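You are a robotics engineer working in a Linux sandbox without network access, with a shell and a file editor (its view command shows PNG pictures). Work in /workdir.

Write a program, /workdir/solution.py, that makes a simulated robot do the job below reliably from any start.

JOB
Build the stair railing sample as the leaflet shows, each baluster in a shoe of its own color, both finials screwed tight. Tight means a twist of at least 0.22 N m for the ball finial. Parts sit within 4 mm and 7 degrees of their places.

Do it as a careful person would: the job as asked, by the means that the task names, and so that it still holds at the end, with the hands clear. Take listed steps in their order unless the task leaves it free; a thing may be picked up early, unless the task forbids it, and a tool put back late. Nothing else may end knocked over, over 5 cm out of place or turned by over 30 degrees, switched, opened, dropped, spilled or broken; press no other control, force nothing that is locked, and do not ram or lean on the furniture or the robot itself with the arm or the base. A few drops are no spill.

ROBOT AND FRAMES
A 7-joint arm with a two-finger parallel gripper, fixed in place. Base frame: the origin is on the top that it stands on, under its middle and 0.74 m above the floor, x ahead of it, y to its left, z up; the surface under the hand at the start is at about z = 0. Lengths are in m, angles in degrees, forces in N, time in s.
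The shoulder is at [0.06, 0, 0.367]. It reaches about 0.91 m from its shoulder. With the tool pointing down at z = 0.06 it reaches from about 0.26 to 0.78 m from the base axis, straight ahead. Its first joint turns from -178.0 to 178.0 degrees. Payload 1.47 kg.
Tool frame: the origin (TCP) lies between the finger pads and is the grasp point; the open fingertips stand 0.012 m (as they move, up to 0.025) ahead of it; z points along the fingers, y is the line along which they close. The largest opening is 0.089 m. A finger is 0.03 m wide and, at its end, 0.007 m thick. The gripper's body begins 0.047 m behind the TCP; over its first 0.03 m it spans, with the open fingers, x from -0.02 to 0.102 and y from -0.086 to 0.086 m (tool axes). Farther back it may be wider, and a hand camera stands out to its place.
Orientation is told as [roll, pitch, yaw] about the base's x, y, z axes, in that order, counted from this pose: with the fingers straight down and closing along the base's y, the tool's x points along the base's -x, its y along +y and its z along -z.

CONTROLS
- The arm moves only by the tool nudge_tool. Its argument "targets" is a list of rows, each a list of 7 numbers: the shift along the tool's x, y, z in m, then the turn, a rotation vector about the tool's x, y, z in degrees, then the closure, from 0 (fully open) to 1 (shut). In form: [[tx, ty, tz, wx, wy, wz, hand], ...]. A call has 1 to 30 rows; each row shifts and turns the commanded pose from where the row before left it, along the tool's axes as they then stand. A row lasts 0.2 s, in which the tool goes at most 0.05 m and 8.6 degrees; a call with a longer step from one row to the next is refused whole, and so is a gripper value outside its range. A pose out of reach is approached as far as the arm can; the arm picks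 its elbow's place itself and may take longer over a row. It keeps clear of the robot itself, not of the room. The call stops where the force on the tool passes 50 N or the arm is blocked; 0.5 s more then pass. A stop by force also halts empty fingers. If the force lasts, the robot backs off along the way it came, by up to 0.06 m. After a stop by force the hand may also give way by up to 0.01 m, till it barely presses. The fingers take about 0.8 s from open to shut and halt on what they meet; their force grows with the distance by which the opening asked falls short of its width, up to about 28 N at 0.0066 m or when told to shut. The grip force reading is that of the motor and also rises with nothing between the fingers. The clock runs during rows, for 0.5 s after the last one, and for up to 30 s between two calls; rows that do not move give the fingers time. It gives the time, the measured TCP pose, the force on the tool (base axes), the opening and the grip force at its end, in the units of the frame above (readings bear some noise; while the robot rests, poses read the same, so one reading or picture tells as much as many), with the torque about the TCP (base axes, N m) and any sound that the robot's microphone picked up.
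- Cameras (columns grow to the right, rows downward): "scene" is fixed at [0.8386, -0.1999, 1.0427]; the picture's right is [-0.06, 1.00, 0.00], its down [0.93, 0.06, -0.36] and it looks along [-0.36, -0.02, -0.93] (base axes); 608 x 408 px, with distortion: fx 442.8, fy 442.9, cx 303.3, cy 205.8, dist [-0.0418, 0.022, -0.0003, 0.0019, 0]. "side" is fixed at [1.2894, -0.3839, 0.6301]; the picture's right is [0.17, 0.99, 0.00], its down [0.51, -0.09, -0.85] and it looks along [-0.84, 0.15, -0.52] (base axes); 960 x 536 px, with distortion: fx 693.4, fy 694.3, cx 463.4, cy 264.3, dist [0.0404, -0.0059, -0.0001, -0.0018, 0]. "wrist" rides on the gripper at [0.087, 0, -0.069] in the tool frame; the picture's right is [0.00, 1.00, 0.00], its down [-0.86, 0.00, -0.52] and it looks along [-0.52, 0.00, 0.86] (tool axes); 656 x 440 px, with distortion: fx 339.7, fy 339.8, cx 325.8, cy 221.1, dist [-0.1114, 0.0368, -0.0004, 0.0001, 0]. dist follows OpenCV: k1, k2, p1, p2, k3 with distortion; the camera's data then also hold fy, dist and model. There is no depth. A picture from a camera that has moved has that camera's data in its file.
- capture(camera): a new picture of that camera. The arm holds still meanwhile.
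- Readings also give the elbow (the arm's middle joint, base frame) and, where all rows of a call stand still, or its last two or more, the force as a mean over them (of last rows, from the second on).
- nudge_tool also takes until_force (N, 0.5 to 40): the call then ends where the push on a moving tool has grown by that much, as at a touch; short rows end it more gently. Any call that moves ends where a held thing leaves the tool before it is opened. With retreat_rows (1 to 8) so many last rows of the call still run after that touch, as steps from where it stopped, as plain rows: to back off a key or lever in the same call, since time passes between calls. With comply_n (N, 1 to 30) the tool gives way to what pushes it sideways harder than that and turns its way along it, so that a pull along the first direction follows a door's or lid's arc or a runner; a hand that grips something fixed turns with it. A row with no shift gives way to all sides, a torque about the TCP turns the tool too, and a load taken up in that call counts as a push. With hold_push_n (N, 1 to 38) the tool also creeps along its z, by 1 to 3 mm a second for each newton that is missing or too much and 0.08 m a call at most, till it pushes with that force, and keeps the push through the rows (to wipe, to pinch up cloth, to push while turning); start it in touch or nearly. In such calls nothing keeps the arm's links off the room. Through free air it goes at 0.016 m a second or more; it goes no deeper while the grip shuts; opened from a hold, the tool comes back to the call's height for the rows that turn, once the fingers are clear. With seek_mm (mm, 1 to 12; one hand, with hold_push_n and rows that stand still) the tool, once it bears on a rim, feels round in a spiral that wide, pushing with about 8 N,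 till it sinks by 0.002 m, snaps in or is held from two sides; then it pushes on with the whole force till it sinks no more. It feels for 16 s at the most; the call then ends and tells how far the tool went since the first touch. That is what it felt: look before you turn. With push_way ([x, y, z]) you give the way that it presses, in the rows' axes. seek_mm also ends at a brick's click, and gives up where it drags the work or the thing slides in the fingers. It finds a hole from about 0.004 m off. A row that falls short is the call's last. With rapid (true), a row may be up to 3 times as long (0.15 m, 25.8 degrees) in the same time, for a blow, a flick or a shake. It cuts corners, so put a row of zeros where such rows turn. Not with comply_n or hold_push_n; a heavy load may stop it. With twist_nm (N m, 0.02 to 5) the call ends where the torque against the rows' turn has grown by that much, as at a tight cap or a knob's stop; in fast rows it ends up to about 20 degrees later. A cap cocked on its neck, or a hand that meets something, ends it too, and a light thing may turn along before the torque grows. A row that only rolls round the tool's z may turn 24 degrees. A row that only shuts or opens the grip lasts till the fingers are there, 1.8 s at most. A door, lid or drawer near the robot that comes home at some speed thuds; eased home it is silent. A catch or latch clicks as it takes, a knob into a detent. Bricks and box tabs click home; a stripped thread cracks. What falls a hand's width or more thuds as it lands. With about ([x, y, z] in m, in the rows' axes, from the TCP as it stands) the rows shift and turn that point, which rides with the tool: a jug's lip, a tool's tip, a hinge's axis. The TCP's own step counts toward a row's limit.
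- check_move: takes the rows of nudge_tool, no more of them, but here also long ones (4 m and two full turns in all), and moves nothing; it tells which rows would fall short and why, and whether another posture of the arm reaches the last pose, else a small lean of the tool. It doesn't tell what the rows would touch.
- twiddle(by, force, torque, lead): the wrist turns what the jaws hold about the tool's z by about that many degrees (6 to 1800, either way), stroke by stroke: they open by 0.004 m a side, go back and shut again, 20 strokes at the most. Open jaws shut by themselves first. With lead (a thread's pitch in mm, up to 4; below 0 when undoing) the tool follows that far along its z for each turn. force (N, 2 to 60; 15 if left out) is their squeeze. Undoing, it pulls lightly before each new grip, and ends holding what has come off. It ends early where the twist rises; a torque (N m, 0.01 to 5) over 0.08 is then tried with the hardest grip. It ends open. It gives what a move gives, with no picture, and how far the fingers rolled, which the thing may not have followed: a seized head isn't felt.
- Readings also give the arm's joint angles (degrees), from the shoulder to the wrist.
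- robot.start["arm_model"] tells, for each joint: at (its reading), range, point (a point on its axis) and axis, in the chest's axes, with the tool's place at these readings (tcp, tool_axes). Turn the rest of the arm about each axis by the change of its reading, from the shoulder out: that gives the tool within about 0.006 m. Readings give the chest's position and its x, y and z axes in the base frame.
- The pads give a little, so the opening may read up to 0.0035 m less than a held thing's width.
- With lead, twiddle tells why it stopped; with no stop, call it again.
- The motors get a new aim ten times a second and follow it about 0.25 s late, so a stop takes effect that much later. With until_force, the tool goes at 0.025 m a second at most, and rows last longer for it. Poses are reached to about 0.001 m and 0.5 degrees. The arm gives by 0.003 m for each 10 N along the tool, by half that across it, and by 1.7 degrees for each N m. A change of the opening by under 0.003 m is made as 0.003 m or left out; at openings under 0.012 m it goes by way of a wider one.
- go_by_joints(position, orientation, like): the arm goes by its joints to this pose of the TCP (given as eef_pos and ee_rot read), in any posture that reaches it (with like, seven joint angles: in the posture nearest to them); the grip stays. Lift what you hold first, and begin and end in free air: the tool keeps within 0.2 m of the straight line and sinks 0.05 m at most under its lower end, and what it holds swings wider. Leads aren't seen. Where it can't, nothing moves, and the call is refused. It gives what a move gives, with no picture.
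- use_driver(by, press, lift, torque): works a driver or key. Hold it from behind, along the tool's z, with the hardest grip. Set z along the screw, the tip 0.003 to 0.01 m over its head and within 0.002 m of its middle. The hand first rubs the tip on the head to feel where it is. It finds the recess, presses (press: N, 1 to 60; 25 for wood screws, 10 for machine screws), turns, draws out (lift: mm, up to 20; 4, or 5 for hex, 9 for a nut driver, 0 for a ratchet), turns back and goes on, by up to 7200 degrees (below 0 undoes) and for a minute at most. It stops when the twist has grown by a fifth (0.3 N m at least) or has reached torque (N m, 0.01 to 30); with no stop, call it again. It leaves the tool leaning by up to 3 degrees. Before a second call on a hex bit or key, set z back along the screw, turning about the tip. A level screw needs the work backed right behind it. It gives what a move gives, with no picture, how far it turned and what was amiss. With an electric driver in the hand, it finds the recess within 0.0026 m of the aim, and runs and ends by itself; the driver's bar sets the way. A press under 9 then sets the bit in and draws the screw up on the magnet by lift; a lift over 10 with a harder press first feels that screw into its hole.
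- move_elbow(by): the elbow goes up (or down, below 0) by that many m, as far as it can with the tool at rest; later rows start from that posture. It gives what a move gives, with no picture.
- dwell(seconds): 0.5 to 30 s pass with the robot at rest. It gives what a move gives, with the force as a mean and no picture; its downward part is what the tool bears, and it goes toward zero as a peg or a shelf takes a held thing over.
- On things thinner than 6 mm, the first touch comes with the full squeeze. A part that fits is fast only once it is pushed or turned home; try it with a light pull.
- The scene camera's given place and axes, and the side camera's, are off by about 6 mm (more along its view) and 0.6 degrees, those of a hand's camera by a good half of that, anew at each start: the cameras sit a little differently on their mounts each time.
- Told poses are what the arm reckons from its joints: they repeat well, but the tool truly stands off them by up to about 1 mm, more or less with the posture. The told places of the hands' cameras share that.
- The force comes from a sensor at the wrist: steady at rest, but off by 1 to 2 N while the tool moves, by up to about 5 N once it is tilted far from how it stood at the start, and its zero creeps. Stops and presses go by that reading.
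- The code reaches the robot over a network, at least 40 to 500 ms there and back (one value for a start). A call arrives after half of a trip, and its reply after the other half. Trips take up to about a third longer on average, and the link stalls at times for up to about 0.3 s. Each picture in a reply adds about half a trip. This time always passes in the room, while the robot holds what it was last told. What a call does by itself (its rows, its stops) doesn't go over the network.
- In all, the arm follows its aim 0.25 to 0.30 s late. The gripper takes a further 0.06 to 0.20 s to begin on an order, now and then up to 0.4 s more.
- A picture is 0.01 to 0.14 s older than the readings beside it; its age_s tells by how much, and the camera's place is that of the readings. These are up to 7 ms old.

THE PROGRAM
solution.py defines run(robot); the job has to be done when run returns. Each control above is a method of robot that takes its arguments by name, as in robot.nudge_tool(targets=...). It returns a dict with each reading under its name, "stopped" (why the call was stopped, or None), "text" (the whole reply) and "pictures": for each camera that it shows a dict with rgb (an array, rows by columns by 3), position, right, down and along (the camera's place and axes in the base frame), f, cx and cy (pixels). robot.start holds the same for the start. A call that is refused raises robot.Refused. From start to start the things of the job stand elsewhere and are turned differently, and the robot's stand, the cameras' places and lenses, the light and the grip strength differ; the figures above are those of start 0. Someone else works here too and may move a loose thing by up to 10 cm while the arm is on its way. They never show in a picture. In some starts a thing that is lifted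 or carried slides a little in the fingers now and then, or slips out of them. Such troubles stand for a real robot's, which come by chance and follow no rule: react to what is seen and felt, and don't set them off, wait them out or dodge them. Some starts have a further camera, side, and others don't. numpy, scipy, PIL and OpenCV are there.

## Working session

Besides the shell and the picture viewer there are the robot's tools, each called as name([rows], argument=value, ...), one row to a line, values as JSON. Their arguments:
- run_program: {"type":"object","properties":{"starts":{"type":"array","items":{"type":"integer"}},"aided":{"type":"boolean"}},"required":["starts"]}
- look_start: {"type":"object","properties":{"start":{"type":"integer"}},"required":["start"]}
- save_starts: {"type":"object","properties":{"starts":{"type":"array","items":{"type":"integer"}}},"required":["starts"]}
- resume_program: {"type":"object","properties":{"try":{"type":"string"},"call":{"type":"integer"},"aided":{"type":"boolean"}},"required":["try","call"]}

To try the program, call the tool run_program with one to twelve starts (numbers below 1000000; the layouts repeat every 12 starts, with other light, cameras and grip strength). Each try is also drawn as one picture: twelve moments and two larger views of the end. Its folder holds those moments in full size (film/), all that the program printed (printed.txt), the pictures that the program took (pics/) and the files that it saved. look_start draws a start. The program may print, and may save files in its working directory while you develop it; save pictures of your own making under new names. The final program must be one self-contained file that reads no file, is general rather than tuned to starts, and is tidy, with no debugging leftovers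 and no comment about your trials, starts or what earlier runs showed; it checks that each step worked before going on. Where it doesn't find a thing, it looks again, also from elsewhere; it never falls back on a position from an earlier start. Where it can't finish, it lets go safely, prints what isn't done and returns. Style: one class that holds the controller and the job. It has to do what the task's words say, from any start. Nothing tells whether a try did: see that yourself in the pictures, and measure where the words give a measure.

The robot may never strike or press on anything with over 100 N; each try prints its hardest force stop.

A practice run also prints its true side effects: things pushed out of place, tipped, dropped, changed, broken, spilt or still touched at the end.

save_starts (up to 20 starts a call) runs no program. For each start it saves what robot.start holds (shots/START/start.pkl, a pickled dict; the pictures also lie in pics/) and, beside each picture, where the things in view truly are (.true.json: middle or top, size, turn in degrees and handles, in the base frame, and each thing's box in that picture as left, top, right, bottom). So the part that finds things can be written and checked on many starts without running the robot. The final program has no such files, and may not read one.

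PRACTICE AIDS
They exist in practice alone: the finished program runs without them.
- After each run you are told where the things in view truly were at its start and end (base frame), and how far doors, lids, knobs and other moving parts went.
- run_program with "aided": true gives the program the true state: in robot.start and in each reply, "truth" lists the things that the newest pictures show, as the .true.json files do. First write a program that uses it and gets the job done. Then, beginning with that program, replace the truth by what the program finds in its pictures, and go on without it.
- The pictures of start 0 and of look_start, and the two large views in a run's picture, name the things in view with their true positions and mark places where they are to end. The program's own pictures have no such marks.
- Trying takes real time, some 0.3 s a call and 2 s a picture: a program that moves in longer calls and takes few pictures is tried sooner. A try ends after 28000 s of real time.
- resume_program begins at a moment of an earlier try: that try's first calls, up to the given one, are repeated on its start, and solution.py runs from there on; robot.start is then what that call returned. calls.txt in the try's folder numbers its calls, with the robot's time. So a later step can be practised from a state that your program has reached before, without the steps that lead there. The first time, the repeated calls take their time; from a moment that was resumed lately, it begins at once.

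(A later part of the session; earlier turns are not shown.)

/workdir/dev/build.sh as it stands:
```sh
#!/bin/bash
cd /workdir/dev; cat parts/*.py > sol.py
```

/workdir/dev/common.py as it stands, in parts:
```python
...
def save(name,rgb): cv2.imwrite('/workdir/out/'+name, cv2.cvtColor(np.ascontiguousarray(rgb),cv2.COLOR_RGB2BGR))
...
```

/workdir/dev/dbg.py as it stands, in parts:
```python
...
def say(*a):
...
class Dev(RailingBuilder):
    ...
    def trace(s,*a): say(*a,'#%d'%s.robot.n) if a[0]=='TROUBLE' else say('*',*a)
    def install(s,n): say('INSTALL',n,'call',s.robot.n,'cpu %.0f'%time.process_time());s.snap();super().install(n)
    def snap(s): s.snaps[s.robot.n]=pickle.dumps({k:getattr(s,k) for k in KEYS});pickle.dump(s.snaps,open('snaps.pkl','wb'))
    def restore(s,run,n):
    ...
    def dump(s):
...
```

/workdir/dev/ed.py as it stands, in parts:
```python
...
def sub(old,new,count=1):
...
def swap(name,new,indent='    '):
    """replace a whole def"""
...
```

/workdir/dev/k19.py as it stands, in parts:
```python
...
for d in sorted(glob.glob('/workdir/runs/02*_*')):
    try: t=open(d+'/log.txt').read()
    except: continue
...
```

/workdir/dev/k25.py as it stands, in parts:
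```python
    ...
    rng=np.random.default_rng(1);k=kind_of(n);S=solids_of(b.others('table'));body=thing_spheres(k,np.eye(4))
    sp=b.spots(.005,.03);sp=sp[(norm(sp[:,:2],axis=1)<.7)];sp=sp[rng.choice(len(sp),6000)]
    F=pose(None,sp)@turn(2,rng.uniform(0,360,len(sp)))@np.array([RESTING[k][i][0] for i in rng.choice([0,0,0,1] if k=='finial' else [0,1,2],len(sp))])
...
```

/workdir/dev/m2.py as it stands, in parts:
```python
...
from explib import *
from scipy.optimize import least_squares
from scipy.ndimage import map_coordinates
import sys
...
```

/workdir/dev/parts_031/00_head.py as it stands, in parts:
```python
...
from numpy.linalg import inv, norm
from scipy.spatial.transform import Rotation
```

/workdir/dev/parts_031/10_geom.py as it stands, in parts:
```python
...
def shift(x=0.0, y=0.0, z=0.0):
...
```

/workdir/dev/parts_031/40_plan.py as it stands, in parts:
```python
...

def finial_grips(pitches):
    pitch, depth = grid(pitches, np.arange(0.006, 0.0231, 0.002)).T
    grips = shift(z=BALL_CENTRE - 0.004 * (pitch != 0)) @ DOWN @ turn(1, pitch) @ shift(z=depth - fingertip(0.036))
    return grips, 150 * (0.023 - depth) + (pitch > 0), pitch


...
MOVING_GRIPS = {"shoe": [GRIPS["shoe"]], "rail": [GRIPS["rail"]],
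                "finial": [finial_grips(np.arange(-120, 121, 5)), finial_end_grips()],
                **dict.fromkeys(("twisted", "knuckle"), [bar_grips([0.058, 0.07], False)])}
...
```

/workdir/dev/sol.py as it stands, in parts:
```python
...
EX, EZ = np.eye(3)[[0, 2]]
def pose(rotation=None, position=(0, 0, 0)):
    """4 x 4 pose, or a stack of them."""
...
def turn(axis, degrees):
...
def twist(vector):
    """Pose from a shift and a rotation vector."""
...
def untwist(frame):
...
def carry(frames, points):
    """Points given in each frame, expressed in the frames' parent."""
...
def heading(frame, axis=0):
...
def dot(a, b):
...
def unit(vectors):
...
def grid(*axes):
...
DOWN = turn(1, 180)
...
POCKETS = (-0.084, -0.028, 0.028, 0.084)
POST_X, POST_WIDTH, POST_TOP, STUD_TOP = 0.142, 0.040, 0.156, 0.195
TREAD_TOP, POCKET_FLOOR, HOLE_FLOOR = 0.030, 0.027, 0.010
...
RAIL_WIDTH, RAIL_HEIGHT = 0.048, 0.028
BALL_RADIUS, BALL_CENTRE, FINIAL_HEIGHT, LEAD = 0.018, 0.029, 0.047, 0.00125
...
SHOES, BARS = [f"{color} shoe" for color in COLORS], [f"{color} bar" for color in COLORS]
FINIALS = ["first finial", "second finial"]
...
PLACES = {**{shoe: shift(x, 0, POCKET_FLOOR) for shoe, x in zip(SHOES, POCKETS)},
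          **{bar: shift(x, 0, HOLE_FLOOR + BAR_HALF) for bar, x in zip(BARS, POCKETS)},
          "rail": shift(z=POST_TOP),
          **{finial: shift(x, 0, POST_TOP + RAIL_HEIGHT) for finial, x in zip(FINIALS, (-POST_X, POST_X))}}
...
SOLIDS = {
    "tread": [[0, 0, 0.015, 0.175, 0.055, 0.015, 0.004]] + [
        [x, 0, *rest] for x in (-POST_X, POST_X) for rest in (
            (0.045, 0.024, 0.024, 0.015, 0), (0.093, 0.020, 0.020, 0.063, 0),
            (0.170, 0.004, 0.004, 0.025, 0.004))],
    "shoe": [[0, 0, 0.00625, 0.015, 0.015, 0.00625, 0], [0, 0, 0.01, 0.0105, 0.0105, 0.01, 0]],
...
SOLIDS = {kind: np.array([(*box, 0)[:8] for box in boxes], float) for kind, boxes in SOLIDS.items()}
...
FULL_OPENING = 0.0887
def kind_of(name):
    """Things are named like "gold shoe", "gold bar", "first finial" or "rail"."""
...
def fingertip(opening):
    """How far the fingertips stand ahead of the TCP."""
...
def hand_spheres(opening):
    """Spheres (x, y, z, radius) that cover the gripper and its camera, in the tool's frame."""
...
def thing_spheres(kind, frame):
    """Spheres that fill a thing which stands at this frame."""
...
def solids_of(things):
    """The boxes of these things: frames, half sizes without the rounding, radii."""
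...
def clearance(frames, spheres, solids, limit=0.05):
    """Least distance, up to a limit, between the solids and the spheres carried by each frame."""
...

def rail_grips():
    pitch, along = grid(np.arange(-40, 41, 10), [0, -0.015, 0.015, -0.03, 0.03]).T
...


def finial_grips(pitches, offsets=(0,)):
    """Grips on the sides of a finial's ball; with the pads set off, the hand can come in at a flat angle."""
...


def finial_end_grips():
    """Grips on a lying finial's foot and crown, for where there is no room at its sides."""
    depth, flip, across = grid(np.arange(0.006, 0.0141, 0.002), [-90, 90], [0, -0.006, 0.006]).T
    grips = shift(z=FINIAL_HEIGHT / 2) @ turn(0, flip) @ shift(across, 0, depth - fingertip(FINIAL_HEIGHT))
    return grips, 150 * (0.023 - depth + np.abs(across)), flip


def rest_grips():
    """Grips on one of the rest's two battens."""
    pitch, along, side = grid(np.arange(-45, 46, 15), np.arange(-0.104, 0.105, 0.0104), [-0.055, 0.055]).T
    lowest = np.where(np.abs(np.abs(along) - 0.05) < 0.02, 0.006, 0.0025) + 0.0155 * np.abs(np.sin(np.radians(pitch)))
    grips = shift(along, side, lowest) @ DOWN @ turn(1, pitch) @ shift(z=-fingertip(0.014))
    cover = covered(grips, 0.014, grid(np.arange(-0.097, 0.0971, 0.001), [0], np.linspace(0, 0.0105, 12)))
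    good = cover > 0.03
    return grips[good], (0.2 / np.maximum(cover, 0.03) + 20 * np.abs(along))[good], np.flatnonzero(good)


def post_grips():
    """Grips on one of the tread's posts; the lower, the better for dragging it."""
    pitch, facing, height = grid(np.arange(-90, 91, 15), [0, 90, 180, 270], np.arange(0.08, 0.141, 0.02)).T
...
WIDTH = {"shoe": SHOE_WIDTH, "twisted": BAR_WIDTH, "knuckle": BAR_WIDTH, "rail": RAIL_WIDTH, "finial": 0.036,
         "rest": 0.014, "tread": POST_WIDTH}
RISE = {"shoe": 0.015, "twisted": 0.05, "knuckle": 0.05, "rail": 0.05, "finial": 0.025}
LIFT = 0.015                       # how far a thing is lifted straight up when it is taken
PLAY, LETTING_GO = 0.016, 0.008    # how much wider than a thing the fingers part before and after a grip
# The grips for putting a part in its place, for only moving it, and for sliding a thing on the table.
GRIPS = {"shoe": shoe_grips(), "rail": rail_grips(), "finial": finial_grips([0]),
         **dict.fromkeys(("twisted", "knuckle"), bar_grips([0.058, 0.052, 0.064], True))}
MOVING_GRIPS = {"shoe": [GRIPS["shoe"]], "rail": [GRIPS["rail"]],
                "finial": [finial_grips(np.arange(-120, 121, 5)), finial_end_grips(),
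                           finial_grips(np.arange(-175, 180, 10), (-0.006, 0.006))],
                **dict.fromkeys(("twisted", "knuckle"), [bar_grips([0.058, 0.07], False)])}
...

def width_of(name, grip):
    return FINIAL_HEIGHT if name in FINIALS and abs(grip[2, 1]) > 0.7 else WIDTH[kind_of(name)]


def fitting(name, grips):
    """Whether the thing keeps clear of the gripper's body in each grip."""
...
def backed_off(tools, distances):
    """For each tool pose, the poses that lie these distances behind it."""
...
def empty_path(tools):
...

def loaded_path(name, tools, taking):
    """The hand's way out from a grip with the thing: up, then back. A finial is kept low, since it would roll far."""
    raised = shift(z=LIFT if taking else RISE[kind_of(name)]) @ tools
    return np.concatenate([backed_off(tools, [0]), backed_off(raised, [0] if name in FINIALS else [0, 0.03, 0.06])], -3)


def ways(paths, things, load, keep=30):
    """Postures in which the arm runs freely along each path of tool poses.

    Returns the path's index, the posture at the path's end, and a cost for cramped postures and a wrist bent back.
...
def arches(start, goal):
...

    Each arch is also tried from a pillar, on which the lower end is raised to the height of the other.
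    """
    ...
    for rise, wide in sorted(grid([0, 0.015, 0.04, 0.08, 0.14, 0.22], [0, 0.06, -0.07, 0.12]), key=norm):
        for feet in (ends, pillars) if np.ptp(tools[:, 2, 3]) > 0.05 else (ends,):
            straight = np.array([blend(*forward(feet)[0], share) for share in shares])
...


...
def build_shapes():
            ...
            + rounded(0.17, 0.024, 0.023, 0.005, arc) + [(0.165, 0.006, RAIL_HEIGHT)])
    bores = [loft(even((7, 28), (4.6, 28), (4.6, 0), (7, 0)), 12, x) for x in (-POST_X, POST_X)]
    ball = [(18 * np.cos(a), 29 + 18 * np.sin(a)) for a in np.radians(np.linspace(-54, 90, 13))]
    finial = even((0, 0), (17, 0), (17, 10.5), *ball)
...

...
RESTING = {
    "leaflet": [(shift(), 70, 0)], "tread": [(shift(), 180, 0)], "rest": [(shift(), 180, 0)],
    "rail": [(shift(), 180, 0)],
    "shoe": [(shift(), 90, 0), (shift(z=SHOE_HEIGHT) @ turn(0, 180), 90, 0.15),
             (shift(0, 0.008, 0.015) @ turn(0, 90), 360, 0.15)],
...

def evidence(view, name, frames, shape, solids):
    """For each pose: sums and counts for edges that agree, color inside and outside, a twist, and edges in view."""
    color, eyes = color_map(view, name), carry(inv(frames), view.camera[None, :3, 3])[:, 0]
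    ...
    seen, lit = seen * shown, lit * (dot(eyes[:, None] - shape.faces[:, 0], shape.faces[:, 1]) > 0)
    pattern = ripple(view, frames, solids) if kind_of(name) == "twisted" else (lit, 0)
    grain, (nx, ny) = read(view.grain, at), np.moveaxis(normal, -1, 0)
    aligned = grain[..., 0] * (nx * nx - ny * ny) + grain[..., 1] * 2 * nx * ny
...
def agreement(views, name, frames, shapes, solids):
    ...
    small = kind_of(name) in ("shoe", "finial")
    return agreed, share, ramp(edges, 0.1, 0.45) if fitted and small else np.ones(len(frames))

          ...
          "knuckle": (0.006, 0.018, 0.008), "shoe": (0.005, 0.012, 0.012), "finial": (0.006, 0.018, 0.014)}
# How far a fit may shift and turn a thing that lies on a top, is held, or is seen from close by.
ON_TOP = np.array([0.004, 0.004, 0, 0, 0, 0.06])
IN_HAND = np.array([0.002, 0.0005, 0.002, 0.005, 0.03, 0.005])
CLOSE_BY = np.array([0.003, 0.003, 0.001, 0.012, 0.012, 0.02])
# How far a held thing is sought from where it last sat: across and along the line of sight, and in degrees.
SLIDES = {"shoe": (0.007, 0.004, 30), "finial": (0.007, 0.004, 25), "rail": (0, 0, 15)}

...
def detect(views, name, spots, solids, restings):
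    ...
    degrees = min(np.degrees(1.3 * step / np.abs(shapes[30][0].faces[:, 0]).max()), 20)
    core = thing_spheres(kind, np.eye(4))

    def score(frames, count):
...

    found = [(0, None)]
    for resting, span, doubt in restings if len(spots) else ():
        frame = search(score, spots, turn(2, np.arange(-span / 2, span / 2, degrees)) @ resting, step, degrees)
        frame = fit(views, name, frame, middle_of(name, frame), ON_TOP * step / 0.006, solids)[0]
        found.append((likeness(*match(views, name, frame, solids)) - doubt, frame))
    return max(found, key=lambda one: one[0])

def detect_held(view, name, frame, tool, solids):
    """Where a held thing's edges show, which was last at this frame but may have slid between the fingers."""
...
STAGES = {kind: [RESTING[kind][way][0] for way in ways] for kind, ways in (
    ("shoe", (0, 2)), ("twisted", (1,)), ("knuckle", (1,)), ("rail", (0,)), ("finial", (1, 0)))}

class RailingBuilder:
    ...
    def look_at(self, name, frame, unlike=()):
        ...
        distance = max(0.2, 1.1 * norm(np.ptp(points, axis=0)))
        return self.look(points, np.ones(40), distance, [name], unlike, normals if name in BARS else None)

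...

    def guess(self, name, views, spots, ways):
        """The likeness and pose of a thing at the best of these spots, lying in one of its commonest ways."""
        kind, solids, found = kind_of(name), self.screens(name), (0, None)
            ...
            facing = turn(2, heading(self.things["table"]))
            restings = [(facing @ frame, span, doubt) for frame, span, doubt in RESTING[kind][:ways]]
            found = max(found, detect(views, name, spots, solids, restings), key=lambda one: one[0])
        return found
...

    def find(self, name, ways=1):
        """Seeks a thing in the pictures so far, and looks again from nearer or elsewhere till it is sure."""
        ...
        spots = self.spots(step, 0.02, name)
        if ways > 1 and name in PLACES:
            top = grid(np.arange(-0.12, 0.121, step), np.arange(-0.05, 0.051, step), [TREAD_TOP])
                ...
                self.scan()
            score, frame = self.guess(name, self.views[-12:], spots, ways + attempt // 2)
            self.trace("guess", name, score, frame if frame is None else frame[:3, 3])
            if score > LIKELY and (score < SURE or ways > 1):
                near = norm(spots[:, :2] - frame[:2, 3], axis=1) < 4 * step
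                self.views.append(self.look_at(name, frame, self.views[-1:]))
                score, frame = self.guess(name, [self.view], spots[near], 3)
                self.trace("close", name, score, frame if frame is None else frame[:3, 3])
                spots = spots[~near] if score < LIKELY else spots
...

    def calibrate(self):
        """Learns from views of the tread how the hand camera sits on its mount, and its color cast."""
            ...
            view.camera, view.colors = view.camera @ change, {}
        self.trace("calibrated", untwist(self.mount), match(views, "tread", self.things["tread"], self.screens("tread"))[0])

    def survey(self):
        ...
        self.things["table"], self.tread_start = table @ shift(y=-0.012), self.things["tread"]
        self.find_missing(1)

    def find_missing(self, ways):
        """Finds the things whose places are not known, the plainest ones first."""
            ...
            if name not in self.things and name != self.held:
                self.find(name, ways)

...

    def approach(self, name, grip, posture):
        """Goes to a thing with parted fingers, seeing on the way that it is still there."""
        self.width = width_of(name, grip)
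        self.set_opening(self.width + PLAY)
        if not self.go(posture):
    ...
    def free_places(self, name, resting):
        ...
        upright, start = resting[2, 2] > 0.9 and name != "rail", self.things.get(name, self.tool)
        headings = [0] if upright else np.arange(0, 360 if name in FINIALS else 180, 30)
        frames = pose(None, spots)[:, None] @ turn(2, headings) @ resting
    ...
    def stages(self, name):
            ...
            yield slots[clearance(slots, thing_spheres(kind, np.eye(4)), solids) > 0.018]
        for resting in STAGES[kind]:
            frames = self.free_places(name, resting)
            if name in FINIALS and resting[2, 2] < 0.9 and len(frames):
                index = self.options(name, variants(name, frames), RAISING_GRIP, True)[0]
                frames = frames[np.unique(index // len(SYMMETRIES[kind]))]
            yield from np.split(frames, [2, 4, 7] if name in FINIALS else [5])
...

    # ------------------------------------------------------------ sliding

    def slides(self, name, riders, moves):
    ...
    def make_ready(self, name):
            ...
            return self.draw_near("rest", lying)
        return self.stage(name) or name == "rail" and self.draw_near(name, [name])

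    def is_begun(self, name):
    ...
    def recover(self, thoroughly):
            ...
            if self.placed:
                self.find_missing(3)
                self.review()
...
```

```bash
cd /workdir/dev; sed -n 1,40p parts/10_geom.py | grep -A6 "def shift\|def pose"; python3 - <<'E'
from ed import *
swap('loaded_path','''def loaded_path(name, tools, taking):
    """The hand's way out from a grip with the thing: up, then back. A finial is kept low, since it would roll far.

    A hand that has come in at a flat angle, as it does under an overhang, draws the thing out the same way.
    """
    flat = taking & (tools[..., 2, 2] > -0.6)
    raised = shift(z=np.where(flat, 0.003, LIFT if taking else RISE[kind_of(name)])) @ tools @ shift(z=-0.05 * flat)
    return np.concatenate([backed_off(tools, [0]), backed_off(raised, [0] if name in FINIALS else [0, 0.03, 0.06])], -3)
''','')
E
sh build.sh; sed -i 's/sp=sp\[(norm(sp\[:,:2\],axis=1)<.7)\]/sp=sp[(norm(sp[:,:2],axis=1)<.7)\&(sp[:,0]>.03)]/' k25.py
cat > k25.sh <<'E'
(OMP_NUM_THREADS=1 python3 k25.py first_finial $@ | tr '\n' ';' &  OMP_NUM_THREADS=1 python3 k25.py gold_shoe $@ | sed 's/^/shoe /'; wait); python3 -c "
import cv2,numpy as np
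cv2.imwrite('/workdir/out/a.png',np.vstack([cv2.imread('/workdir/out/g_%s.png'%k) for k in('finial','shoe')]))"
E
sh k25.sh 5 11
```

```text
def pose(rotation=None, position=(0, 0, 0)):
    """4 x 4 pose, or a stack of them."""
    rotation = np.eye(3) if rotation is None else np.asarray(rotation)
    position = np.asarray(position, float)
    out = np.zeros(np.broadcast_shapes(rotation.shape[:-2], position.shape[:-1]) + (4, 4))
    out[..., :3, :3], out[..., :3, 3], out[..., 3, 3] = rotation, position, 1
    return out
--
def shift(x=0.0, y=0.0, z=0.0):
    return pose(None, np.stack(np.broadcast_arrays(x, y, z), -1))


def turn(axis, degrees):
    return pose(spin(axis, np.radians(degrees)))

shoe 5 23 110
shoe 11 20 110
5 14 110;11 20 110;
```

```bash
cd /workdir/dev; cat > k27.py <<'E'
from w import *
L=getlog('031_start35');c=np.array([.401,.345,.024]);o=[]
for k in range(84,len(L)):
    p=list.__getitem__(L,k)['p'];d=c-p['position'];o.append((k,round(norm(d),2),round(unit(d)[1],2),round(unit(d)@p['along'],2)))
g=[x for x in o if x[3]>.9 and x[1]<.42]
print(sorted(g,key=lambda x:x[2])[:3],sorted(g,key=lambda x:-x[2])[:3])
a,b=sorted(g,key=lambda x:x[2])[0][0],sorted(g,key=lambda x:-x[2])[0][0]
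save('a.png',np.hstack([zoomed(L[k]['p']['rgb'],1) for k in(a,b)]))
E
python3 k27.py
```

```text
[(125, np.float64(0.4), np.float64(-0.5), np.float64(0.99)), (252, np.float64(0.39), np.float64(-0.48), np.float64(1.0)), (216, np.float64(0.41), np.float64(-0.43), np.float64(0.91))] [(246, np.float64(0.41), np.float64(0.38), np.float64(1.0)), (88, np.float64(0.4), np.float64(0.37), np.float64(0.97)), (201, np.float64(0.4), np.float64(0.37), np.float64(1.0))]
```

View /workdir/out/a.png

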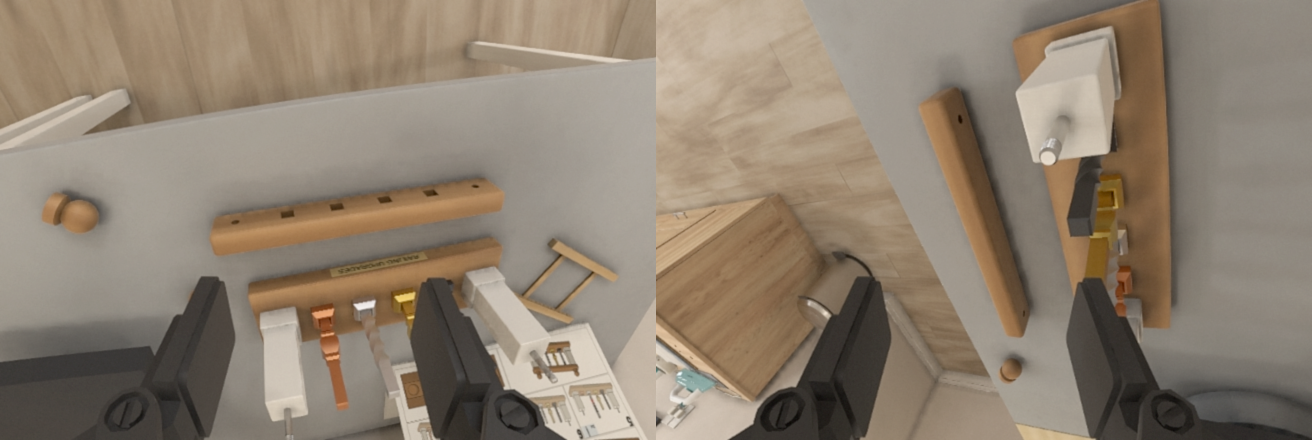

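```bash
cd /workdir/dev; cat parts/00_head.py; python3 - <<'E'
from ed import *
sub('from scipy.spatial','from scipy.optimize import least_squares\nfrom scipy.spatial')
sub('''def detect_held(''','''def detect_mount(views, tread, solids):
    """Roughly, the tread's pose and the camera's seat on its mount, from where each view alone shows the tread."""
    marks, steps = grid(POCKETS, [-0.03, 0.03], [TREAD_TOP]), np.arange(-0.024, 0.025, 0.004)
    spots, lying = carry(tread, grid(steps, steps, [0])), [(turn(2, heading(tread)), 10, -9)]
    seen = [project(view, carry(detect([view], "tread", spots, solids, lying)[1], marks)) for view in views]

    def poses(values):
        return tread @ twist(values[:6] * ON_TOP * 3), twist(values[6:] * ON_MOUNT)

    def misfit(values):
        frame, mount = poses(values)
        expected = [project(view, carry(frame, marks), view.camera @ mount) for view in views]
        return np.r_[values, 0.3 * np.subtract(expected, seen).ravel()]

    return poses(least_squares(misfit, np.zeros(12), loss="soft_l1").x)


def detect_held(''')
sub('''# How far a fit may shift and turn a thing that lies on a top, is held, or is seen from close by.
''','''# How far a fit may shift and turn a thing that lies on a top, is held, or is seen from close by, and the camera.
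''')
sub('''0.012, 0.012, 0.02])
''','''0.012, 0.012, 0.02])
ON_MOUNT = np.array([0.004, 0.004, 0.004, 0.008, 0.008, 0.008])
''')
swap('calibrate','''    def correct_mount(self, tread, change):
        self.things["tread"], self.mount, self.eye = tread, self.mount @ change, self.eye @ change
        for view in self.views:
            view.camera = view.camera @ change

    def calibrate(self):
        """Learns from views of the tread how the hand camera sits on its mount, and its color cast."""
        tread, views, solids = self.things["tread"], [], self.screens("tread")
        points = carry(tread, grid(np.linspace(-0.11, 0.11, 8), [-0.05, 0, 0.05], [TREAD_TOP + 0.002]))
        for _ in range(4):
            views.append(self.look(points, np.ones(len(points)), 0.24, unlike=views))
        self.views += views
        tread, change = detect_mount(views, tread, solids)
        self.correct_mount(tread, change)
        self.correct_mount(*fit(self.views, "tread", tread, tread, ON_TOP, solids, ON_MOUNT, (7, 5, 3, 2, 1.5, 1.5)))
        self.trace("calibrated", untwist(self.mount), match(views, "tread", self.things["tread"], solids)[0])
        if match(views, "tread", self.things["tread"], solids)[0] < SURE:
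            raise RuntimeError("the views of the tread do not agree")
        self.mount_doubt, self.cast = 0.002, np.median([view.cast for view in self.views], 0)
        for view in self.views:
            view.tint[..., :2] += view.cast - self.cast
            view.colors = {}
''')
sub('for feet in (ends, pillars) if','for feet in (pillars, ends) if')
sub('Each arch is also tried from a pillar,','Each arch is first tried from a pillar,')
E
sh build.sh; cat > k28.py <<'E'
from w import *
import glob,sys,time,re
rng=np.random.default_rng(0)
for d in sorted(glob.glob('/workdir/runs/0[23][1-5]_*'))[int(sys.argv[1])::2]:
    run=d.split('/')[-1]
    try: T=open(d+'/log.txt').read()
    except: continue
    if 'calibrated' not in T or not glob.glob(d+'/log_00.pkl'): continue
    k=int(re.findall(r'pic (\d+)',T[:T.index('calibrated')])[-1]);L=Log(pickle.load(open(d+'/log_00.pkl','rb')));o=[]
    for e in (0,1):
        M=twist(rng.normal(size=6)*[.003,.003,.004,.004,.004,.004]*e)
        V=[make_view(L[i]['p'],handblock(L[i]['tool'],L[i]['opening']),M) for i in range(k+1)];th=L[k]['things'];S=solids_of({n:F for n,F in th.items() if n not in('table','tread')})
        t,c=detect_mount(V[-4:],th['tread'],S)
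        for v in V: v.camera=v.camera@c
        t,c2=fit(V,'tread',t,t,ON_TOP,S,ON_MOUNT,(7,5,3,2,1.5,1.5))
        for v in V: v.camera=v.camera@c2
        o.append((match(V[-4:],'tread',t,S)[0],untwist(M@c@c2)*1e3))
    print(run[-7:],'%.2f %.2f d%.1f'%(o[0][0],o[1][0],np.abs(o[0][1]-o[1][1]).max()),o[0][1].round(1) if '58' in run else '',end='; ',flush=True)
E
(OMP_NUM_THREADS=1 python3 k28.py 0 > /tmp/a.txt 2>&1 &  OMP_NUM_THREADS=1 python3 k28.py 1 > /tmp/b.txt 2>&1; wait); cat /tmp/a.txt /tmp/b.txt
```

```text
"""Builds the stair railing sample: shoes, balusters, handrail and finials, in the leaflet's order.

Everything is found by fitting the parts' known shapes to camera pictures. The arm's postures and
ways are planned against a box model of what was found, and every step is checked by sight or touch.
"""
from types import SimpleNamespace

import cv2
import numpy as np
from numpy.linalg import inv, norm
from scipy.spatial.transform import Rotation

start10 1.45 1.45 d0.1 ; start21 1.57 1.57 d0.1 ; _start6 1.57 1.57 d0.1 ; start13 1.55 1.55 d0.2 ; start23 1.59 1.59 d0.1 ; start10 1.47 1.47 d0.1 ; start24 1.56 1.56 d0.1 ; start27 1.45 1.46 d0.0 ; start29 1.56 1.55 d0.1 ; start32 1.53 1.54 d0.1 ; start51 1.60 1.61 d0.3 ; start56 1.57 1.55 d0.2 ; start58 1.42 1.42 d0.1 [ 7.8  0.4 -4.7 -3.  -1.3  7.9]; start13 1.62 1.61 d0.0 ; start23 1.64 1.64 d0.1 ; start10 1.44 1.44 d0.2 ; start21 1.44 1.44 d0.1 ; _start6 1.56 1.56 d0.1 ; start23 1.66 1.66 d0.5 ; start26 1.56 1.55 d0.3 ; start28 1.49 1.48 d0.0 ; start31 1.66 1.66 d0.0 ; start35 1.53 1.54 d0.6 ; start53 1.58 1.56 d0.4 ; start57 1.52 1.52 d0.3 ; 
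```

```bash
cd /workdir/dev; python3 - <<'E'
from ed import *
sub("[(turn(2, heading(tread)), 10, -9)]","[(turn(2, heading(tread)), 10, 0)]")
sub("    found = [(0, None)]\n    for resting","    found = [(-np.inf, None)]\n    for resting")
# the rail on any face
sub('''    "rail": [(shift(), 180, 0)],
''','''    "rail": [(shift(z=height) @ turn(axis, angle) @ shift(z=-RAIL_HEIGHT / 2), 180, 0.1 * (angle != 0))
             for height, axis, angle in ((0.014, 0, 0), (0.024, 0, 90), (0.024, 0, -90), (0.014, 0, 180),
                                         (0.17, 1, 90), (0.17, 1, -90))],
''')
sub('''def evidence(view''','''def sockets(view, frames, solids):
    """For each pose of the rail: the points seen, and where a socket shows on its top or is missing on its underside."""
    sight = dot(unit(view.camera[:3, 3] - frames[:, :3, 3]), frames[:, :3, 2])[:, None]
    faces = frames @ shift(z=RAIL_HEIGHT * (sight[:, 0] > 0))
    (holes, seen), (wood, _) = (in_view(view, carry(faces, np.outer(np.add(POCKETS, x), EX)), solids) for x in (0, 0.02))
    dark = ramp(read(view.tint[..., 2], wood) - read(view.tint[..., 2], holes), 0.1, 0.3)
    return seen * np.abs(sight), np.abs(dark - (sight < 0))


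def evidence(view''')
sub('''    pattern = ripple(view, frames, solids) if kind_of(name) == "twisted" else (lit, 0)
''','''    pattern = {"twisted": ripple, "rail": sockets}.get(kind_of(name), lambda *_: (lit, 0))(view, frames, solids)
''')
sub("color inside and outside, a twist, and edges in view.","color inside and outside, a pattern, edges in view.")
sub("    return agreed, share, ramp(edges, 0.1","    return agreed - 0.5 * pattern, share, ramp(edges, 0.1")
swap('rail_grips','''def rail_grips(sides):
    """Grips across the rail from these sides, in degrees from its top."""
    pitch, along, side = grid(np.arange(-40, 41, 10), [0, -0.015, 0.015, -0.03, 0.03], sides).T
    depth, width = 0.009 - 0.0155 * np.abs(np.sin(np.radians(pitch))), RAIL_HEIGHT if sides[0] % 180 else RAIL_WIDTH
    grips = shift(along, 0, RAIL_HEIGHT / 2) @ turn(0, side) @ DOWN @ shift(z=depth) @ turn(1, pitch)
    return grips @ shift(z=-fingertip(width)), np.abs(pitch) / 20 + 60 * np.abs(along), np.arange(len(grips))
''','')
sub('"rail": rail_grips(),','"rail": rail_grips([0]),')
sub('"rail": [GRIPS["rail"]],','"rail": [GRIPS["rail"], rail_grips([90, -90]), rail_grips([180])],')
swap('width_of','''def width_of(name, grip):
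    """A thing's width between the fingers, which may close along its height."""
    kind = kind_of(name)
    return {"finial": FINIAL_HEIGHT, "rail": RAIL_HEIGHT}[kind] if abs(grip[2, 1]) > 0.7 else WIDTH[kind]
''','')
# back to the plain finial grips; rough grips cover the rest
swap('finial_grips','''def finial_grips(pitches):
    pitch, depth = grid(pitches, np.arange(0.006, 0.0231, 0.002)).T
    grips = shift(z=BALL_CENTRE - 0.004 * (pitch != 0)) @ DOWN @ turn(1, pitch) @ shift(z=depth - fingertip(0.036))
    return grips, 150 * (0.023 - depth) + (pitch > 0), pitch
''','')
swap('finial_end_grips','''def finial_end_grips():
    """Grips on a lying finial's foot and crown, for where there is no room at its sides."""
    depth, flip = grid(np.arange(0.006, 0.0141, 0.002), [-90, 90]).T
    grips = shift(z=FINIAL_HEIGHT / 2) @ turn(0, flip) @ shift(z=depth - fingertip(FINIAL_HEIGHT))
    return grips, 150 * (0.023 - depth), flip


def rough_grips(points):
    """Tool poses that close on the outline of these points, heading by heading, with their costs and the width."""
    tilt, across, depth = grid(np.arange(-80, 81, 10), [0, -0.007, 0.007], [-0.002, 0.003, 0.008]).T
    headings = turn(2, np.arange(180))
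    narrowest = headings[np.argmin(np.ptp(headings[:, :3, 1] @ points.T, axis=1))]
    for axes in narrowest @ turn(2, np.arange(0, 360, 15)):
        low, high = np.percentile(carry(inv(axes), points), [0, 100], axis=0)
        width = high[1] - low[1]
        if width < FULL_OPENING - PLAY:
            tools = axes @ shift(*(low + high) / 2) @ DOWN @ turn(1, tilt) @ shift(across, 0, depth - fingertip(width))
            yield tools, 150 * (width + np.abs(across) - 2 * depth), width
''','')
sub('''finial_end_grips(),
                           finial_grips(np.arange(-175, 180, 10), (-0.006, 0.006))],''','''finial_end_grips()],''')
sub('("rail", (0,)), ("finial"','("rail", (0, 4)), ("finial"')
sub('''        for resting in STAGES[kind]:
            frames = self.free_places(name, resting)
''','''        for resting in STAGES[kind]:
            if name == "rail" and resting[2, 2] < 0.5 < self.things.get(name, np.eye(4))[2, 2]:
                return    # only a rail that has fallen over is stood on its end
            frames = self.free_places(name, resting)
''')
sub('''np.arange(0, 360 if name in FINIALS else 180, 30)''','''np.arange(0, 180 if name in BARS or resting[2, 2] > 0.9 else 360, 30)''')
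sub('''    def approach(self, name, grip, posture):''','''    def approach(self, name, grip, posture, width=None):''')
sub('''        self.width = width_of(name, grip)
        self.set_opening(self.width + PLAY)''','''        self.width = width or width_of(name, grip)
        self.set_opening(self.width + PLAY)''')
sub('''    # ------------------------------------------------------------ sliding
''','''    def rough_grip(self, name, points):
        """The best grip, with its posture and width, by which a thing of this outline can be drawn out backwards."""
        found = [(np.inf, None, None, None)]
        for tools, costs, width in rough_grips(points):
            hand, paths = hand_spheres(width + PLAY), empty_path(tools)
            room = clearance(paths, hand, solids_of(self.others(name))).min(1)
            free = np.flatnonzero(room > ROOM)
            index, joints, strain = ways(paths[free], self.others(name), hand, 6)
            costs = (costs + 0.004 / np.maximum(room, ROOM) + self.bumpiness(tools))[free[index]]
            found += zip(costs + strain + self.effort(joints, 0.2), inv(self.things[name]) @ tools[free[index]],
                         joints, [width] * len(index))
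        return min(found, key=lambda one: one[0])[1:]

    def pull_out(self, name):
        """Gets a part out of a tight spot from whichever side is free. It may turn as the fingers close on it."""
        points = carry(self.things[name], SHAPES[kind_of(name)].edges[:, 0])
        grip, posture, width = self.rough_grip(name, points)
        if grip is None:
            return False
        self.trace("rough", name, width * 1e3, (self.things[name] @ grip)[:3, 2])
        self.approach(name, grip, posture, width)
        self.pinch(name, width - 0.008, 0.008)
        frame = self.things.pop(name)
        self.held, self.width = name, self.opening
        self.hold = self.sighted = inv(self.tool) @ frame
        if self.glide(shift(z=0.001) @ empty_path(self.tool)[-1], pace=0.005, until_force=15):
            raise RuntimeError(f"the arm was stopped while drawing the {name} out")
        self.set_down(self.free_places(name, shift(*-frame[:2, 3], -points[:, 2].min()) @ frame), watching=False)
        self.lose(name, self.things[name][:3, 3])
        self.find(name, fallen=True)
        return True

    # ------------------------------------------------------------ sliding
''')
swap('pinch','''    def pinch(self, name, under=0.007, over=0.003):
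        """Shuts the fingers, which have to halt within these limits of the width."""
        self.set_opening(0)
        if not -under < self.opening - self.width < over + 0.004 * (name in BARS):
            self.bumps.append(self.tool)
            self.lose_around(name, self.tool[:3, 3])
            raise RuntimeError(f"the fingers did not close on the {name}")
''')
sub('''self.draw_near(name, [name])
''','''self.draw_near(name, [name]) or self.pull_out(name)
''')
sub('''    def guess(self, name, views, spots, ways):
        """The likeness and pose of a thing at the best of these spots, lying in one of its commonest ways."""''','''    def guess(self, name, views, spots, fallen):
        """The likeness and pose of a thing at the best of these spots; one that has fallen may lie in any way."""''')
sub("in RESTING[kind][:ways]]\n            found = max(found, detect(views, name, spots, solids, restings), key","in RESTING[kind]]\n            found = max(found, detect(views, name, spots, solids, restings[:9 if fallen else 1]), key")
sub("def find(self, name, ways=1):","def find(self, name, fallen=False):")
sub("if ways > 1 and name in PLACES","if fallen and name in PLACES")
sub("spots, ways + attempt // 2)","spots, fallen or attempt > 1)")
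sub("(score < SURE or ways > 1)","(score < SURE or fallen)")
sub("spots[near], 3)","spots[near], True)")
sub("def find_missing(self, ways):","def find_missing(self, fallen=False):")
sub("self.find(name, ways)","self.find(name, fallen)")
import glob
for p in glob.glob('parts/*.py'):
    s=open(p).read();open(p,'w').write(s.replace('find_missing(1)','find_missing()').replace('find_missing(3)','find_missing(fallen=True)'))
E
sh build.sh; cat > k29.py <<'E'
from w import *
import time
b,L=offline('031_start35',86);b.things.pop('rail',None);b.held=None
V=[make_view(L[i]['p'],handblock(L[i]['tool'],L[i]['opening'],.002),L[i]['mount'],L[i]['cast']) for i in range(84,90)]
sp=b.spots(.012,.02,'rail');top=grid(np.arange(-0.12,0.121,.012),np.arange(-0.05,0.051,.012),[TREAD_TOP]);sp=np.vstack([sp,carry(b.things['tread'],top)])
for vs in (V[:2],V[:3],V[2:3],V[3:4],V[4:5]):
    t=time.time();R=RESTING['rail'];f=turn(2,heading(b.things['table']))
    print([(round(s,2),F[:3,3].round(3).tolist()) for s,F in [detect(vs,'rail',sp,b.screens('rail'),[(f@r,a,d)]) for r,a,d in R]],round(time.time()-t))
for run,call,n in (('031_start53',522,FINIALS[0]),('031_start51',730,FINIALS[1])):
    b,L=offline(run,call=max(k for k in pickle.load(open(f'/workdir/runs/{run}/snaps.pkl','rb')) if k<=call));F=b.things[n];t=time.time()
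    g,q,w=b.rough_grip(n,carry(F,SHAPES['finial'].edges[:,0]));print((F@g)[:3,2],np.degrees(q),w,time.time()-t)
E
python3 k29.py | sed 's/np.float64//g'
```

```text
[((0.71), [0.481, 0.247, 0.0]), ((0.78), [0.438, 0.292, 0.024]), ((0.9), [0.37, 0.325, 0.024]), ((0.29), [0.465, 0.249, 0.058]), ((0.17), [0.444, 0.308, 0.17]), ((0.23), [0.13, 0.428, 0.17])] 10
[((0.42), [0.444, 0.285, 0.0]), ((0.93), [0.438, 0.292, 0.024]), ((1.46), [0.403, 0.323, 0.024]), ((0.31), [0.481, 0.242, 0.058]), ((0.03), [0.502, 0.29, 0.17]), ((0.23), [0.173, 0.437, 0.17])] 16
[((0.76), [0.485, 0.259, 0.0]), ((1.4), [0.423, 0.294, 0.024]), ((1.11), [0.443, 0.32, 0.024]), ((0.22), [0.484, 0.274, 0.028]), ((0.55), [0.552, 0.289, 0.17]), ((0.27), [0.476, 0.296, 0.17])] 6
[((0.49), [0.421, 0.279, 0.0]), ((0.73), [0.43, 0.293, 0.024]), ((1.11), [0.376, 0.325, 0.024]), ((0.64), [0.438, 0.233, 0.058]), ((0.27), [0.405, 0.329, 0.17]), ((0.26), [0.392, 0.303, 0.17])] 6
[((0.53), [0.555, 0.299, 0.0]), ((1.12), [0.403, 0.296, 0.024]), ((0.78), [0.359, 0.327, 0.024]), ((0.26), [0.536, 0.297, 0.028]), ((-0.13), [0.495, 0.326, 0.17]), ((0.3), [0.19, 0.429, 0.17])] 6
[-0.624  0.156 -0.766] [ 79.381  62.262 -74.218 152.857  57.946  84.72  -44.886] 0.04178118350355563 0.5673179626464844
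[-0.631  0.123 -0.766] [ 83.81   46.683 -72.549 157.433  52.317  73.562 -35.731] 0.04677762296549975 0.3314523696899414
```

```bash
cd /workdir/dev; python3 - <<'E'
from ed import *
swap('sockets','''def sockets(view, frames, solids):
    """For each pose of the rail: the points seen, and whether sockets show on its top or are missing underneath."""
    sight = dot(unit(view.camera[:3, 3] - frames[:, :3, 3]), frames[:, :3, 2])[:, None]
    line = carry(frames @ shift(z=RAIL_HEIGHT * (sight[:, 0] > 0)), np.outer(np.arange(-0.105, 0.106, 0.007), EX))
    pixels, seen = in_view(view, line, solids)
    light, seen = read(view.tint[..., 2], pixels), seen[:, 2:-2]
    dark = seen * ramp(np.minimum(light[:, :-4], light[:, 4:]) - light[:, 2:-2], 0.1, 0.3)
    share = dark.sum(1, keepdims=True) / (seen.sum(1, keepdims=True) + 1)
    return seen * np.abs(sight), np.abs(ramp(share, 0, 0.12) - (sight < 0))
''','')
sub('''                self.views.append(self.look_at(name, frame, self.views[-1:]))
                score, frame = self.guess(name, [self.view], spots[near], True)
''','''                for _ in range(1 + fallen):
                    self.views.append(self.look_at(name, frame, self.views[-1:]))
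                score, frame = self.guess(name, self.views[-1 - fallen:], spots[near], True)
''')
E
sh build.sh; sed -i '/^for run,call/,$d; s/for vs in (.*/for vs in (V[:2],V[1:3],V[2:4],V[3:5],V[4:6]):/; s/for r,a,d in R\]/for r,a,d in R[:4]]/' k29.py; python3 k29.py | sed 's/np.float64//g'
```

```text
[((0.5), [0.443, 0.278, -0.0]), ((0.33), [0.48, 0.237, 0.054]), ((0.98), [0.376, 0.325, 0.024]), ((0.45), [0.466, 0.249, 0.058])] 8
[((0.74), [0.497, 0.262, 0.0]), ((0.95), [0.435, 0.293, 0.024]), ((0.01), [0.524, 0.177, 0.054]), ((0.26), [0.529, 0.28, 0.028])] 8
[((0.65), [0.408, 0.308, 0.0]), ((0.18), [0.527, 0.171, 0.054]), ((1.19), [0.377, 0.325, 0.024]), ((0.43), [0.445, 0.247, 0.058])] 8
[((0.56), [0.408, 0.307, 0.0]), ((0.11), [0.476, 0.283, 0.024]), ((1.04), [0.375, 0.325, 0.024]), ((0.26), [0.468, 0.284, 0.028])] 7
[((0.57), [0.455, 0.239, 0.03]), ((0.09), [0.476, 0.29, 0.024]), ((0.82), [0.369, 0.326, 0.024]), ((0.29), [0.532, 0.297, 0.028])] 7
```

```bash
cd /workdir/dev; sed -i '/^for vs in/,$d' k29.py; cat >> k29.py <<'E'
print([ (t['centre'],t['yaw'],t['tilt']) for t in L[87]['truth'] if 'handrail' in t['name']],[ (t['centre'],t['yaw'],t['tilt']) for t in L[86]['truth'] if 'handrail' in t['name']])
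R=RESTING['rail'];f=turn(2,heading(b.things['table']));r,a,d=R[2]
s,F=detect(V[2:4],'rail',sp,b.screens('rail'),[(f@r,a,d)]);ims=[]
for k in (2,3):
    im=zoomed(L[84+k]['p']['rgb'],1);draw(V[k],'rail',F,im,1);ims.append(im)
save('a.png',np.hstack(ims))
E
python3 k29.py; grep -n "OFF rail" ../runs/031_start35/log.txt | head
```

```text
[([0.4, 0.309, 0.024], 176.0, 90)] [([0.4, 0.309, 0.024], 176.0, 90)]
698:  OFF rail [ -36.6  104.8 -188. ] tilt 90
763:  OFF rail [-48.1  83.2 -20. ] tilt 90
771:  OFF rail [ -36.6  104.8 -188. ] tilt 90
791:  OFF rail [ -4.1  63.9 -20. ] tilt 90
827:  OFF rail [-12.5  35.7 -20. ] tilt 90
911:  OFF rail [ -36.1  140.1 -188. ] tilt 90
1069:  OFF rail [-29.6 -11.8  10. ] tilt 90
1097:  OFF rail [ -36.   140.2 -188. ] tilt 90
1167:  OFF rail [-30.9   7.9  10. ] tilt 90
1176:  OFF rail [ -36.   140.2 -188. ] tilt 90
```

View /workdir/out/a.png

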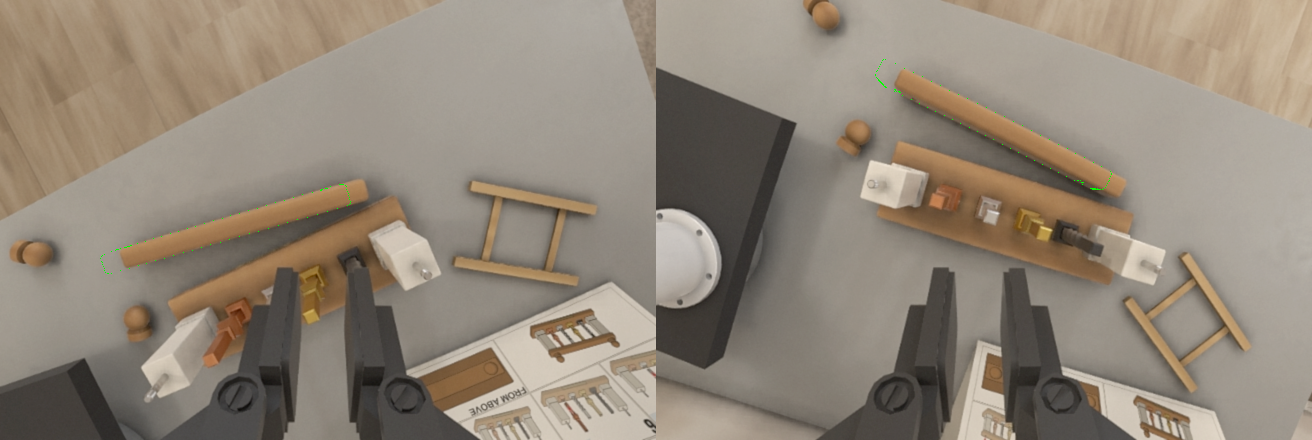

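```bash
cd /workdir/dev; python3 - <<'E'
from ed import *
sub('''        frame = fit(views, name, frame, middle_of(name, frame), ON_TOP * step / 0.006, solids)[0]
        found''','''        frames = fitted(frame) @ pose(None, np.outer(np.linspace(-0.3, 0.3, 61), lengthwise))
        frame = fitted(frames[np.argmax(score(frames, 100))])
        found''')
sub('''    core = thing_spheres(kind, np.eye(4))
''','''    core, half = thing_spheres(kind, np.eye(4)), SOLIDS[kind][0, 3:6]
    lengthwise = np.diag(half)[np.argmax(half)]
''')
sub('''    found = [(-np.inf, None)]
    for resting''','''    def fitted(frame):
        return fit(views, name, frame, middle_of(name, frame), ON_TOP * step / 0.006, solids)[0]

    found = [(-np.inf, None)]
    for resting''')
E
sh build.sh; sed -i '/^print(/,$d' k29.py; cat >> k29.py <<'E'
for vs in (V[:2],V[1:3],V[2:4],V[3:5],V[4:6]):
    t=time.time();R=RESTING['rail'];f=turn(2,heading(b.things['table']))
    print([(round(s,2),F[:3,3].round(3).tolist()) for s,F in [detect(vs,'rail',sp,b.screens('rail'),[(f@r,a,d)]) for r,a,d in R[:3]]],round(time.time()-t))
E
python3 k29.py | sed 's/np.float64//g'
```

```text
[((0.48), [0.443, 0.279, -0.0]), ((0.3), [0.501, 0.259, 0.054]), ((0.96), [0.376, 0.325, 0.024])] 6
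[((0.63), [0.498, 0.258, 0.0]), ((0.74), [0.482, 0.289, 0.024]), ((-0.07), [0.524, 0.177, 0.054])] 5
[((0.65), [0.408, 0.308, 0.0]), ((0.13), [0.528, 0.164, 0.054]), ((1.44), [0.401, 0.323, 0.024])] 6
[((0.57), [0.408, 0.307, 0.0]), ((0.1), [0.478, 0.283, 0.024]), ((1.0), [0.375, 0.325, 0.024])] 6
[((0.58), [0.435, 0.239, 0.03]), ((0.1), [0.477, 0.291, 0.024]), ((1.43), [0.401, 0.324, 0.024])] 6
```

```bash
cd /workdir/dev; sed '/^for vs in/,$d' k29.py > k30.py; cat >> k30.py <<'E'
R=RESTING['rail'];f=turn(2,heading(b.things['table']));r,a,d=R[2];S=b.screens('rail')
s,F=detect(V[2:4],'rail',sp,S,[(f@r,a,d)]);Fs=F@shift(np.arange(-.03,.031,.005))
print(clearance(Fs,thing_spheres('rail',np.eye(4)),S))
for vs in (V[:2],V[1:3],V[3:5]):
    print(np.array(agreement(vs,'rail',Fs,[thinned(SHAPES['rail'],100)]*2,S))[:2],match(vs,'rail',F,S))
    print(likeness(*agreement([uncovered(v,S) for v in vs],'rail',Fs,[thinned(SHAPES['rail'],30)]*2,None)))
E
python3 k30.py
```

```text
[0.01  0.01  0.011 0.012 0.013 0.014 0.014 0.015 0.016 0.017 0.017 0.018 0.019]
[[0.54  0.52  0.524 0.51  0.535 0.736 0.793 0.707 0.641 0.636 0.623 0.684 0.815]
 [0.99  0.99  0.99  0.99  0.99  0.99  0.99  0.99  0.99  0.991 0.991 0.991 0.991]] [1.413 0.994 1.   ]
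[0.453 0.43  0.494 0.433 0.368 0.512 0.602 0.619 0.466 0.448 0.541 0.569 0.733]
[[0.55  0.591 0.59  0.538 0.568 0.694 0.741 0.686 0.641 0.643 0.671 0.634 0.789]
 [0.99  0.99  0.99  0.99  0.99  0.99  0.99  0.99  0.99  0.991 0.991 0.991 0.991]] [1.486 0.994 1.   ]
[0.418 0.447 0.472 0.39  0.371 0.416 0.494 0.489 0.39  0.354 0.496 0.494 0.676]
[[0.506 0.457 0.468 0.497 0.587 0.86  0.916 0.715 0.638 0.657 0.621 0.68  0.734]
 [0.989 0.989 0.989 0.989 0.989 0.989 0.989 0.989 0.989 0.989 0.989 0.989 0.989]] [1.491 0.994 1.   ]
[0.496 0.437 0.45  0.499 0.527 0.752 0.893 0.697 0.569 0.579 0.496 0.506 0.595]
```

```bash
cd /workdir/dev; python3 - <<'E'
from ed import *
sub('''    bores = [loft(even((7, 28), (4.6, 28), (4.6, 0), (7, 0)), 12, x) for x in (-POST_X, POST_X)]
''','''    bores = [loft(rim, 12, x) for x in (-POST_X, POST_X)
             for rim in (even((7, 28), (4.6, 28), (4.6, 27.5)), even((4.6, 0.5), (4.6, 0), (7, 0)))]
''')
E
sh build.sh; python3 k29.py | sed 's/np.float64//g'; head -20 b4.py
```

```text
[((0.52), [0.466, 0.275, -0.0]), ((0.96), [0.401, 0.295, 0.024]), ((1.3), [0.403, 0.323, 0.024])] 8
[((0.61), [0.41, 0.259, 0.0]), ((1.35), [0.401, 0.295, 0.024]), ((1.5), [0.403, 0.323, 0.024])] 7
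[((0.51), [0.464, 0.285, 0.0]), ((1.23), [0.399, 0.295, 0.024]), ((1.41), [0.401, 0.323, 0.024])] 7
[((0.36), [0.53, 0.258, 0.03]), ((0.95), [0.398, 0.296, 0.024]), ((1.44), [0.404, 0.324, 0.024])] 7
[((0.54), [0.463, 0.319, 0.0]), ((0.94), [0.399, 0.296, 0.024]), ((1.45), [0.401, 0.324, 0.024])] 7
from w import *
import sol
B={r[0]:r for r in pickle.load(open('bench.pkl','rb'))};V={}
ev=sol.evidence;last=[None]
def spy(*a): last[0]=ev(*a);return last[0]
sol.evidence=spy
for name in('silver shoe','black shoe','gold shoe','copper shoe','left finial','rail','rest','copper bar','gold bar','black bar'):
    R=pickle.load(open('/tmp/b_%s.pkl'%name.replace(' ','_'),'rb'));T=[];F=[]
    for r in R:
        if r[:2] not in V: l=getlog(r[0])[r[1]];V[r[:2]]=make_view(l['p'],handblock(l['tool'],l['opening'],.003),*B[r[0]][2:]);del V[r[:2]].rgb
        v=V[r[:2]];v.colors={};S=solids_of({k:x for k,x in B[r[0]][1].items() if k not in(name,'table')})
        if r[3]>.8: match([v],name,r[5],S);T.append(last[0][0,0,0]/last[0][0,1,0])
        if r[4]>.55 and norm(middle_of(name,r[6])[:3,3]-middle_of(name,r[5])[:3,3])>.03: match([v],name,r[6],S);F.append(last[0][0,0,0]/last[0][0,1,0])
    print(name,np.percentile(T,[0,10,50]),len(F),np.percentile(F or [0],[50,90,100]))
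```

```bash
cd /workdir/dev; python3 - <<'E'
from ed import *
sub('normals if name in BARS else None','normals if name in (*BARS, "rail") else None')
E
sh build.sh; cat > mkres.py <<'E'
import sys
# mkres.py RUN CALL lostname [stop-after-name]
run,call,lost=sys.argv[1],int(sys.argv[2]),sys.argv[3];stop=sys.argv[4] if len(sys.argv)>4 else ''
open('/workdir/solution.py','w').write(f'''import sys;sys.path.insert(0,'/workdir/dev')
from dbg import *
import traceback
def run(robot):
    sol.print=lambda t:None if t.startswith('Trouble') else print(t[:60])
    b=Dev(robot);b.restore({run!r},max(k for k in pickle.load(open('/workdir/runs/{run}/snaps.pkl','rb')) if k<={call}));b.robot.n={call};b.note(robot.start);b.closure=1-b.opening/FULL_OPENING
    b.stop_after={stop!r}
    if {lost!r}: b.held=None;b.lose_around({lost!r},b.tool[:3,3])
    try: b.build()
    except Exception as e: print(traceback.format_exc()[-600:] if not isinstance(e,StopIteration) else 'stopped')
    finally: b.dump();say('END cpu %.0f'%time.process_time())
''')
E
python3 - <<'E'
s=open('dbg.py').read()
s=s.replace("s.snap();super().install(n)","s.snap();super().install(n);n==s.stop_after and next(iter(()))\n    stop_after=''")
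open('dbg.py','w').write(s)
E
python3 mkres.py 031_start35 483 rail rail; sed -n 481,485p ../runs/031_start35/calls.txt | cut -c1-100
```

```text
481 768.0 s capture
482 770.3 s nudge_tool
483 771.5 s nudge_tool
484 772.9 s nudge_tool
485 774.2 s nudge_tool
```

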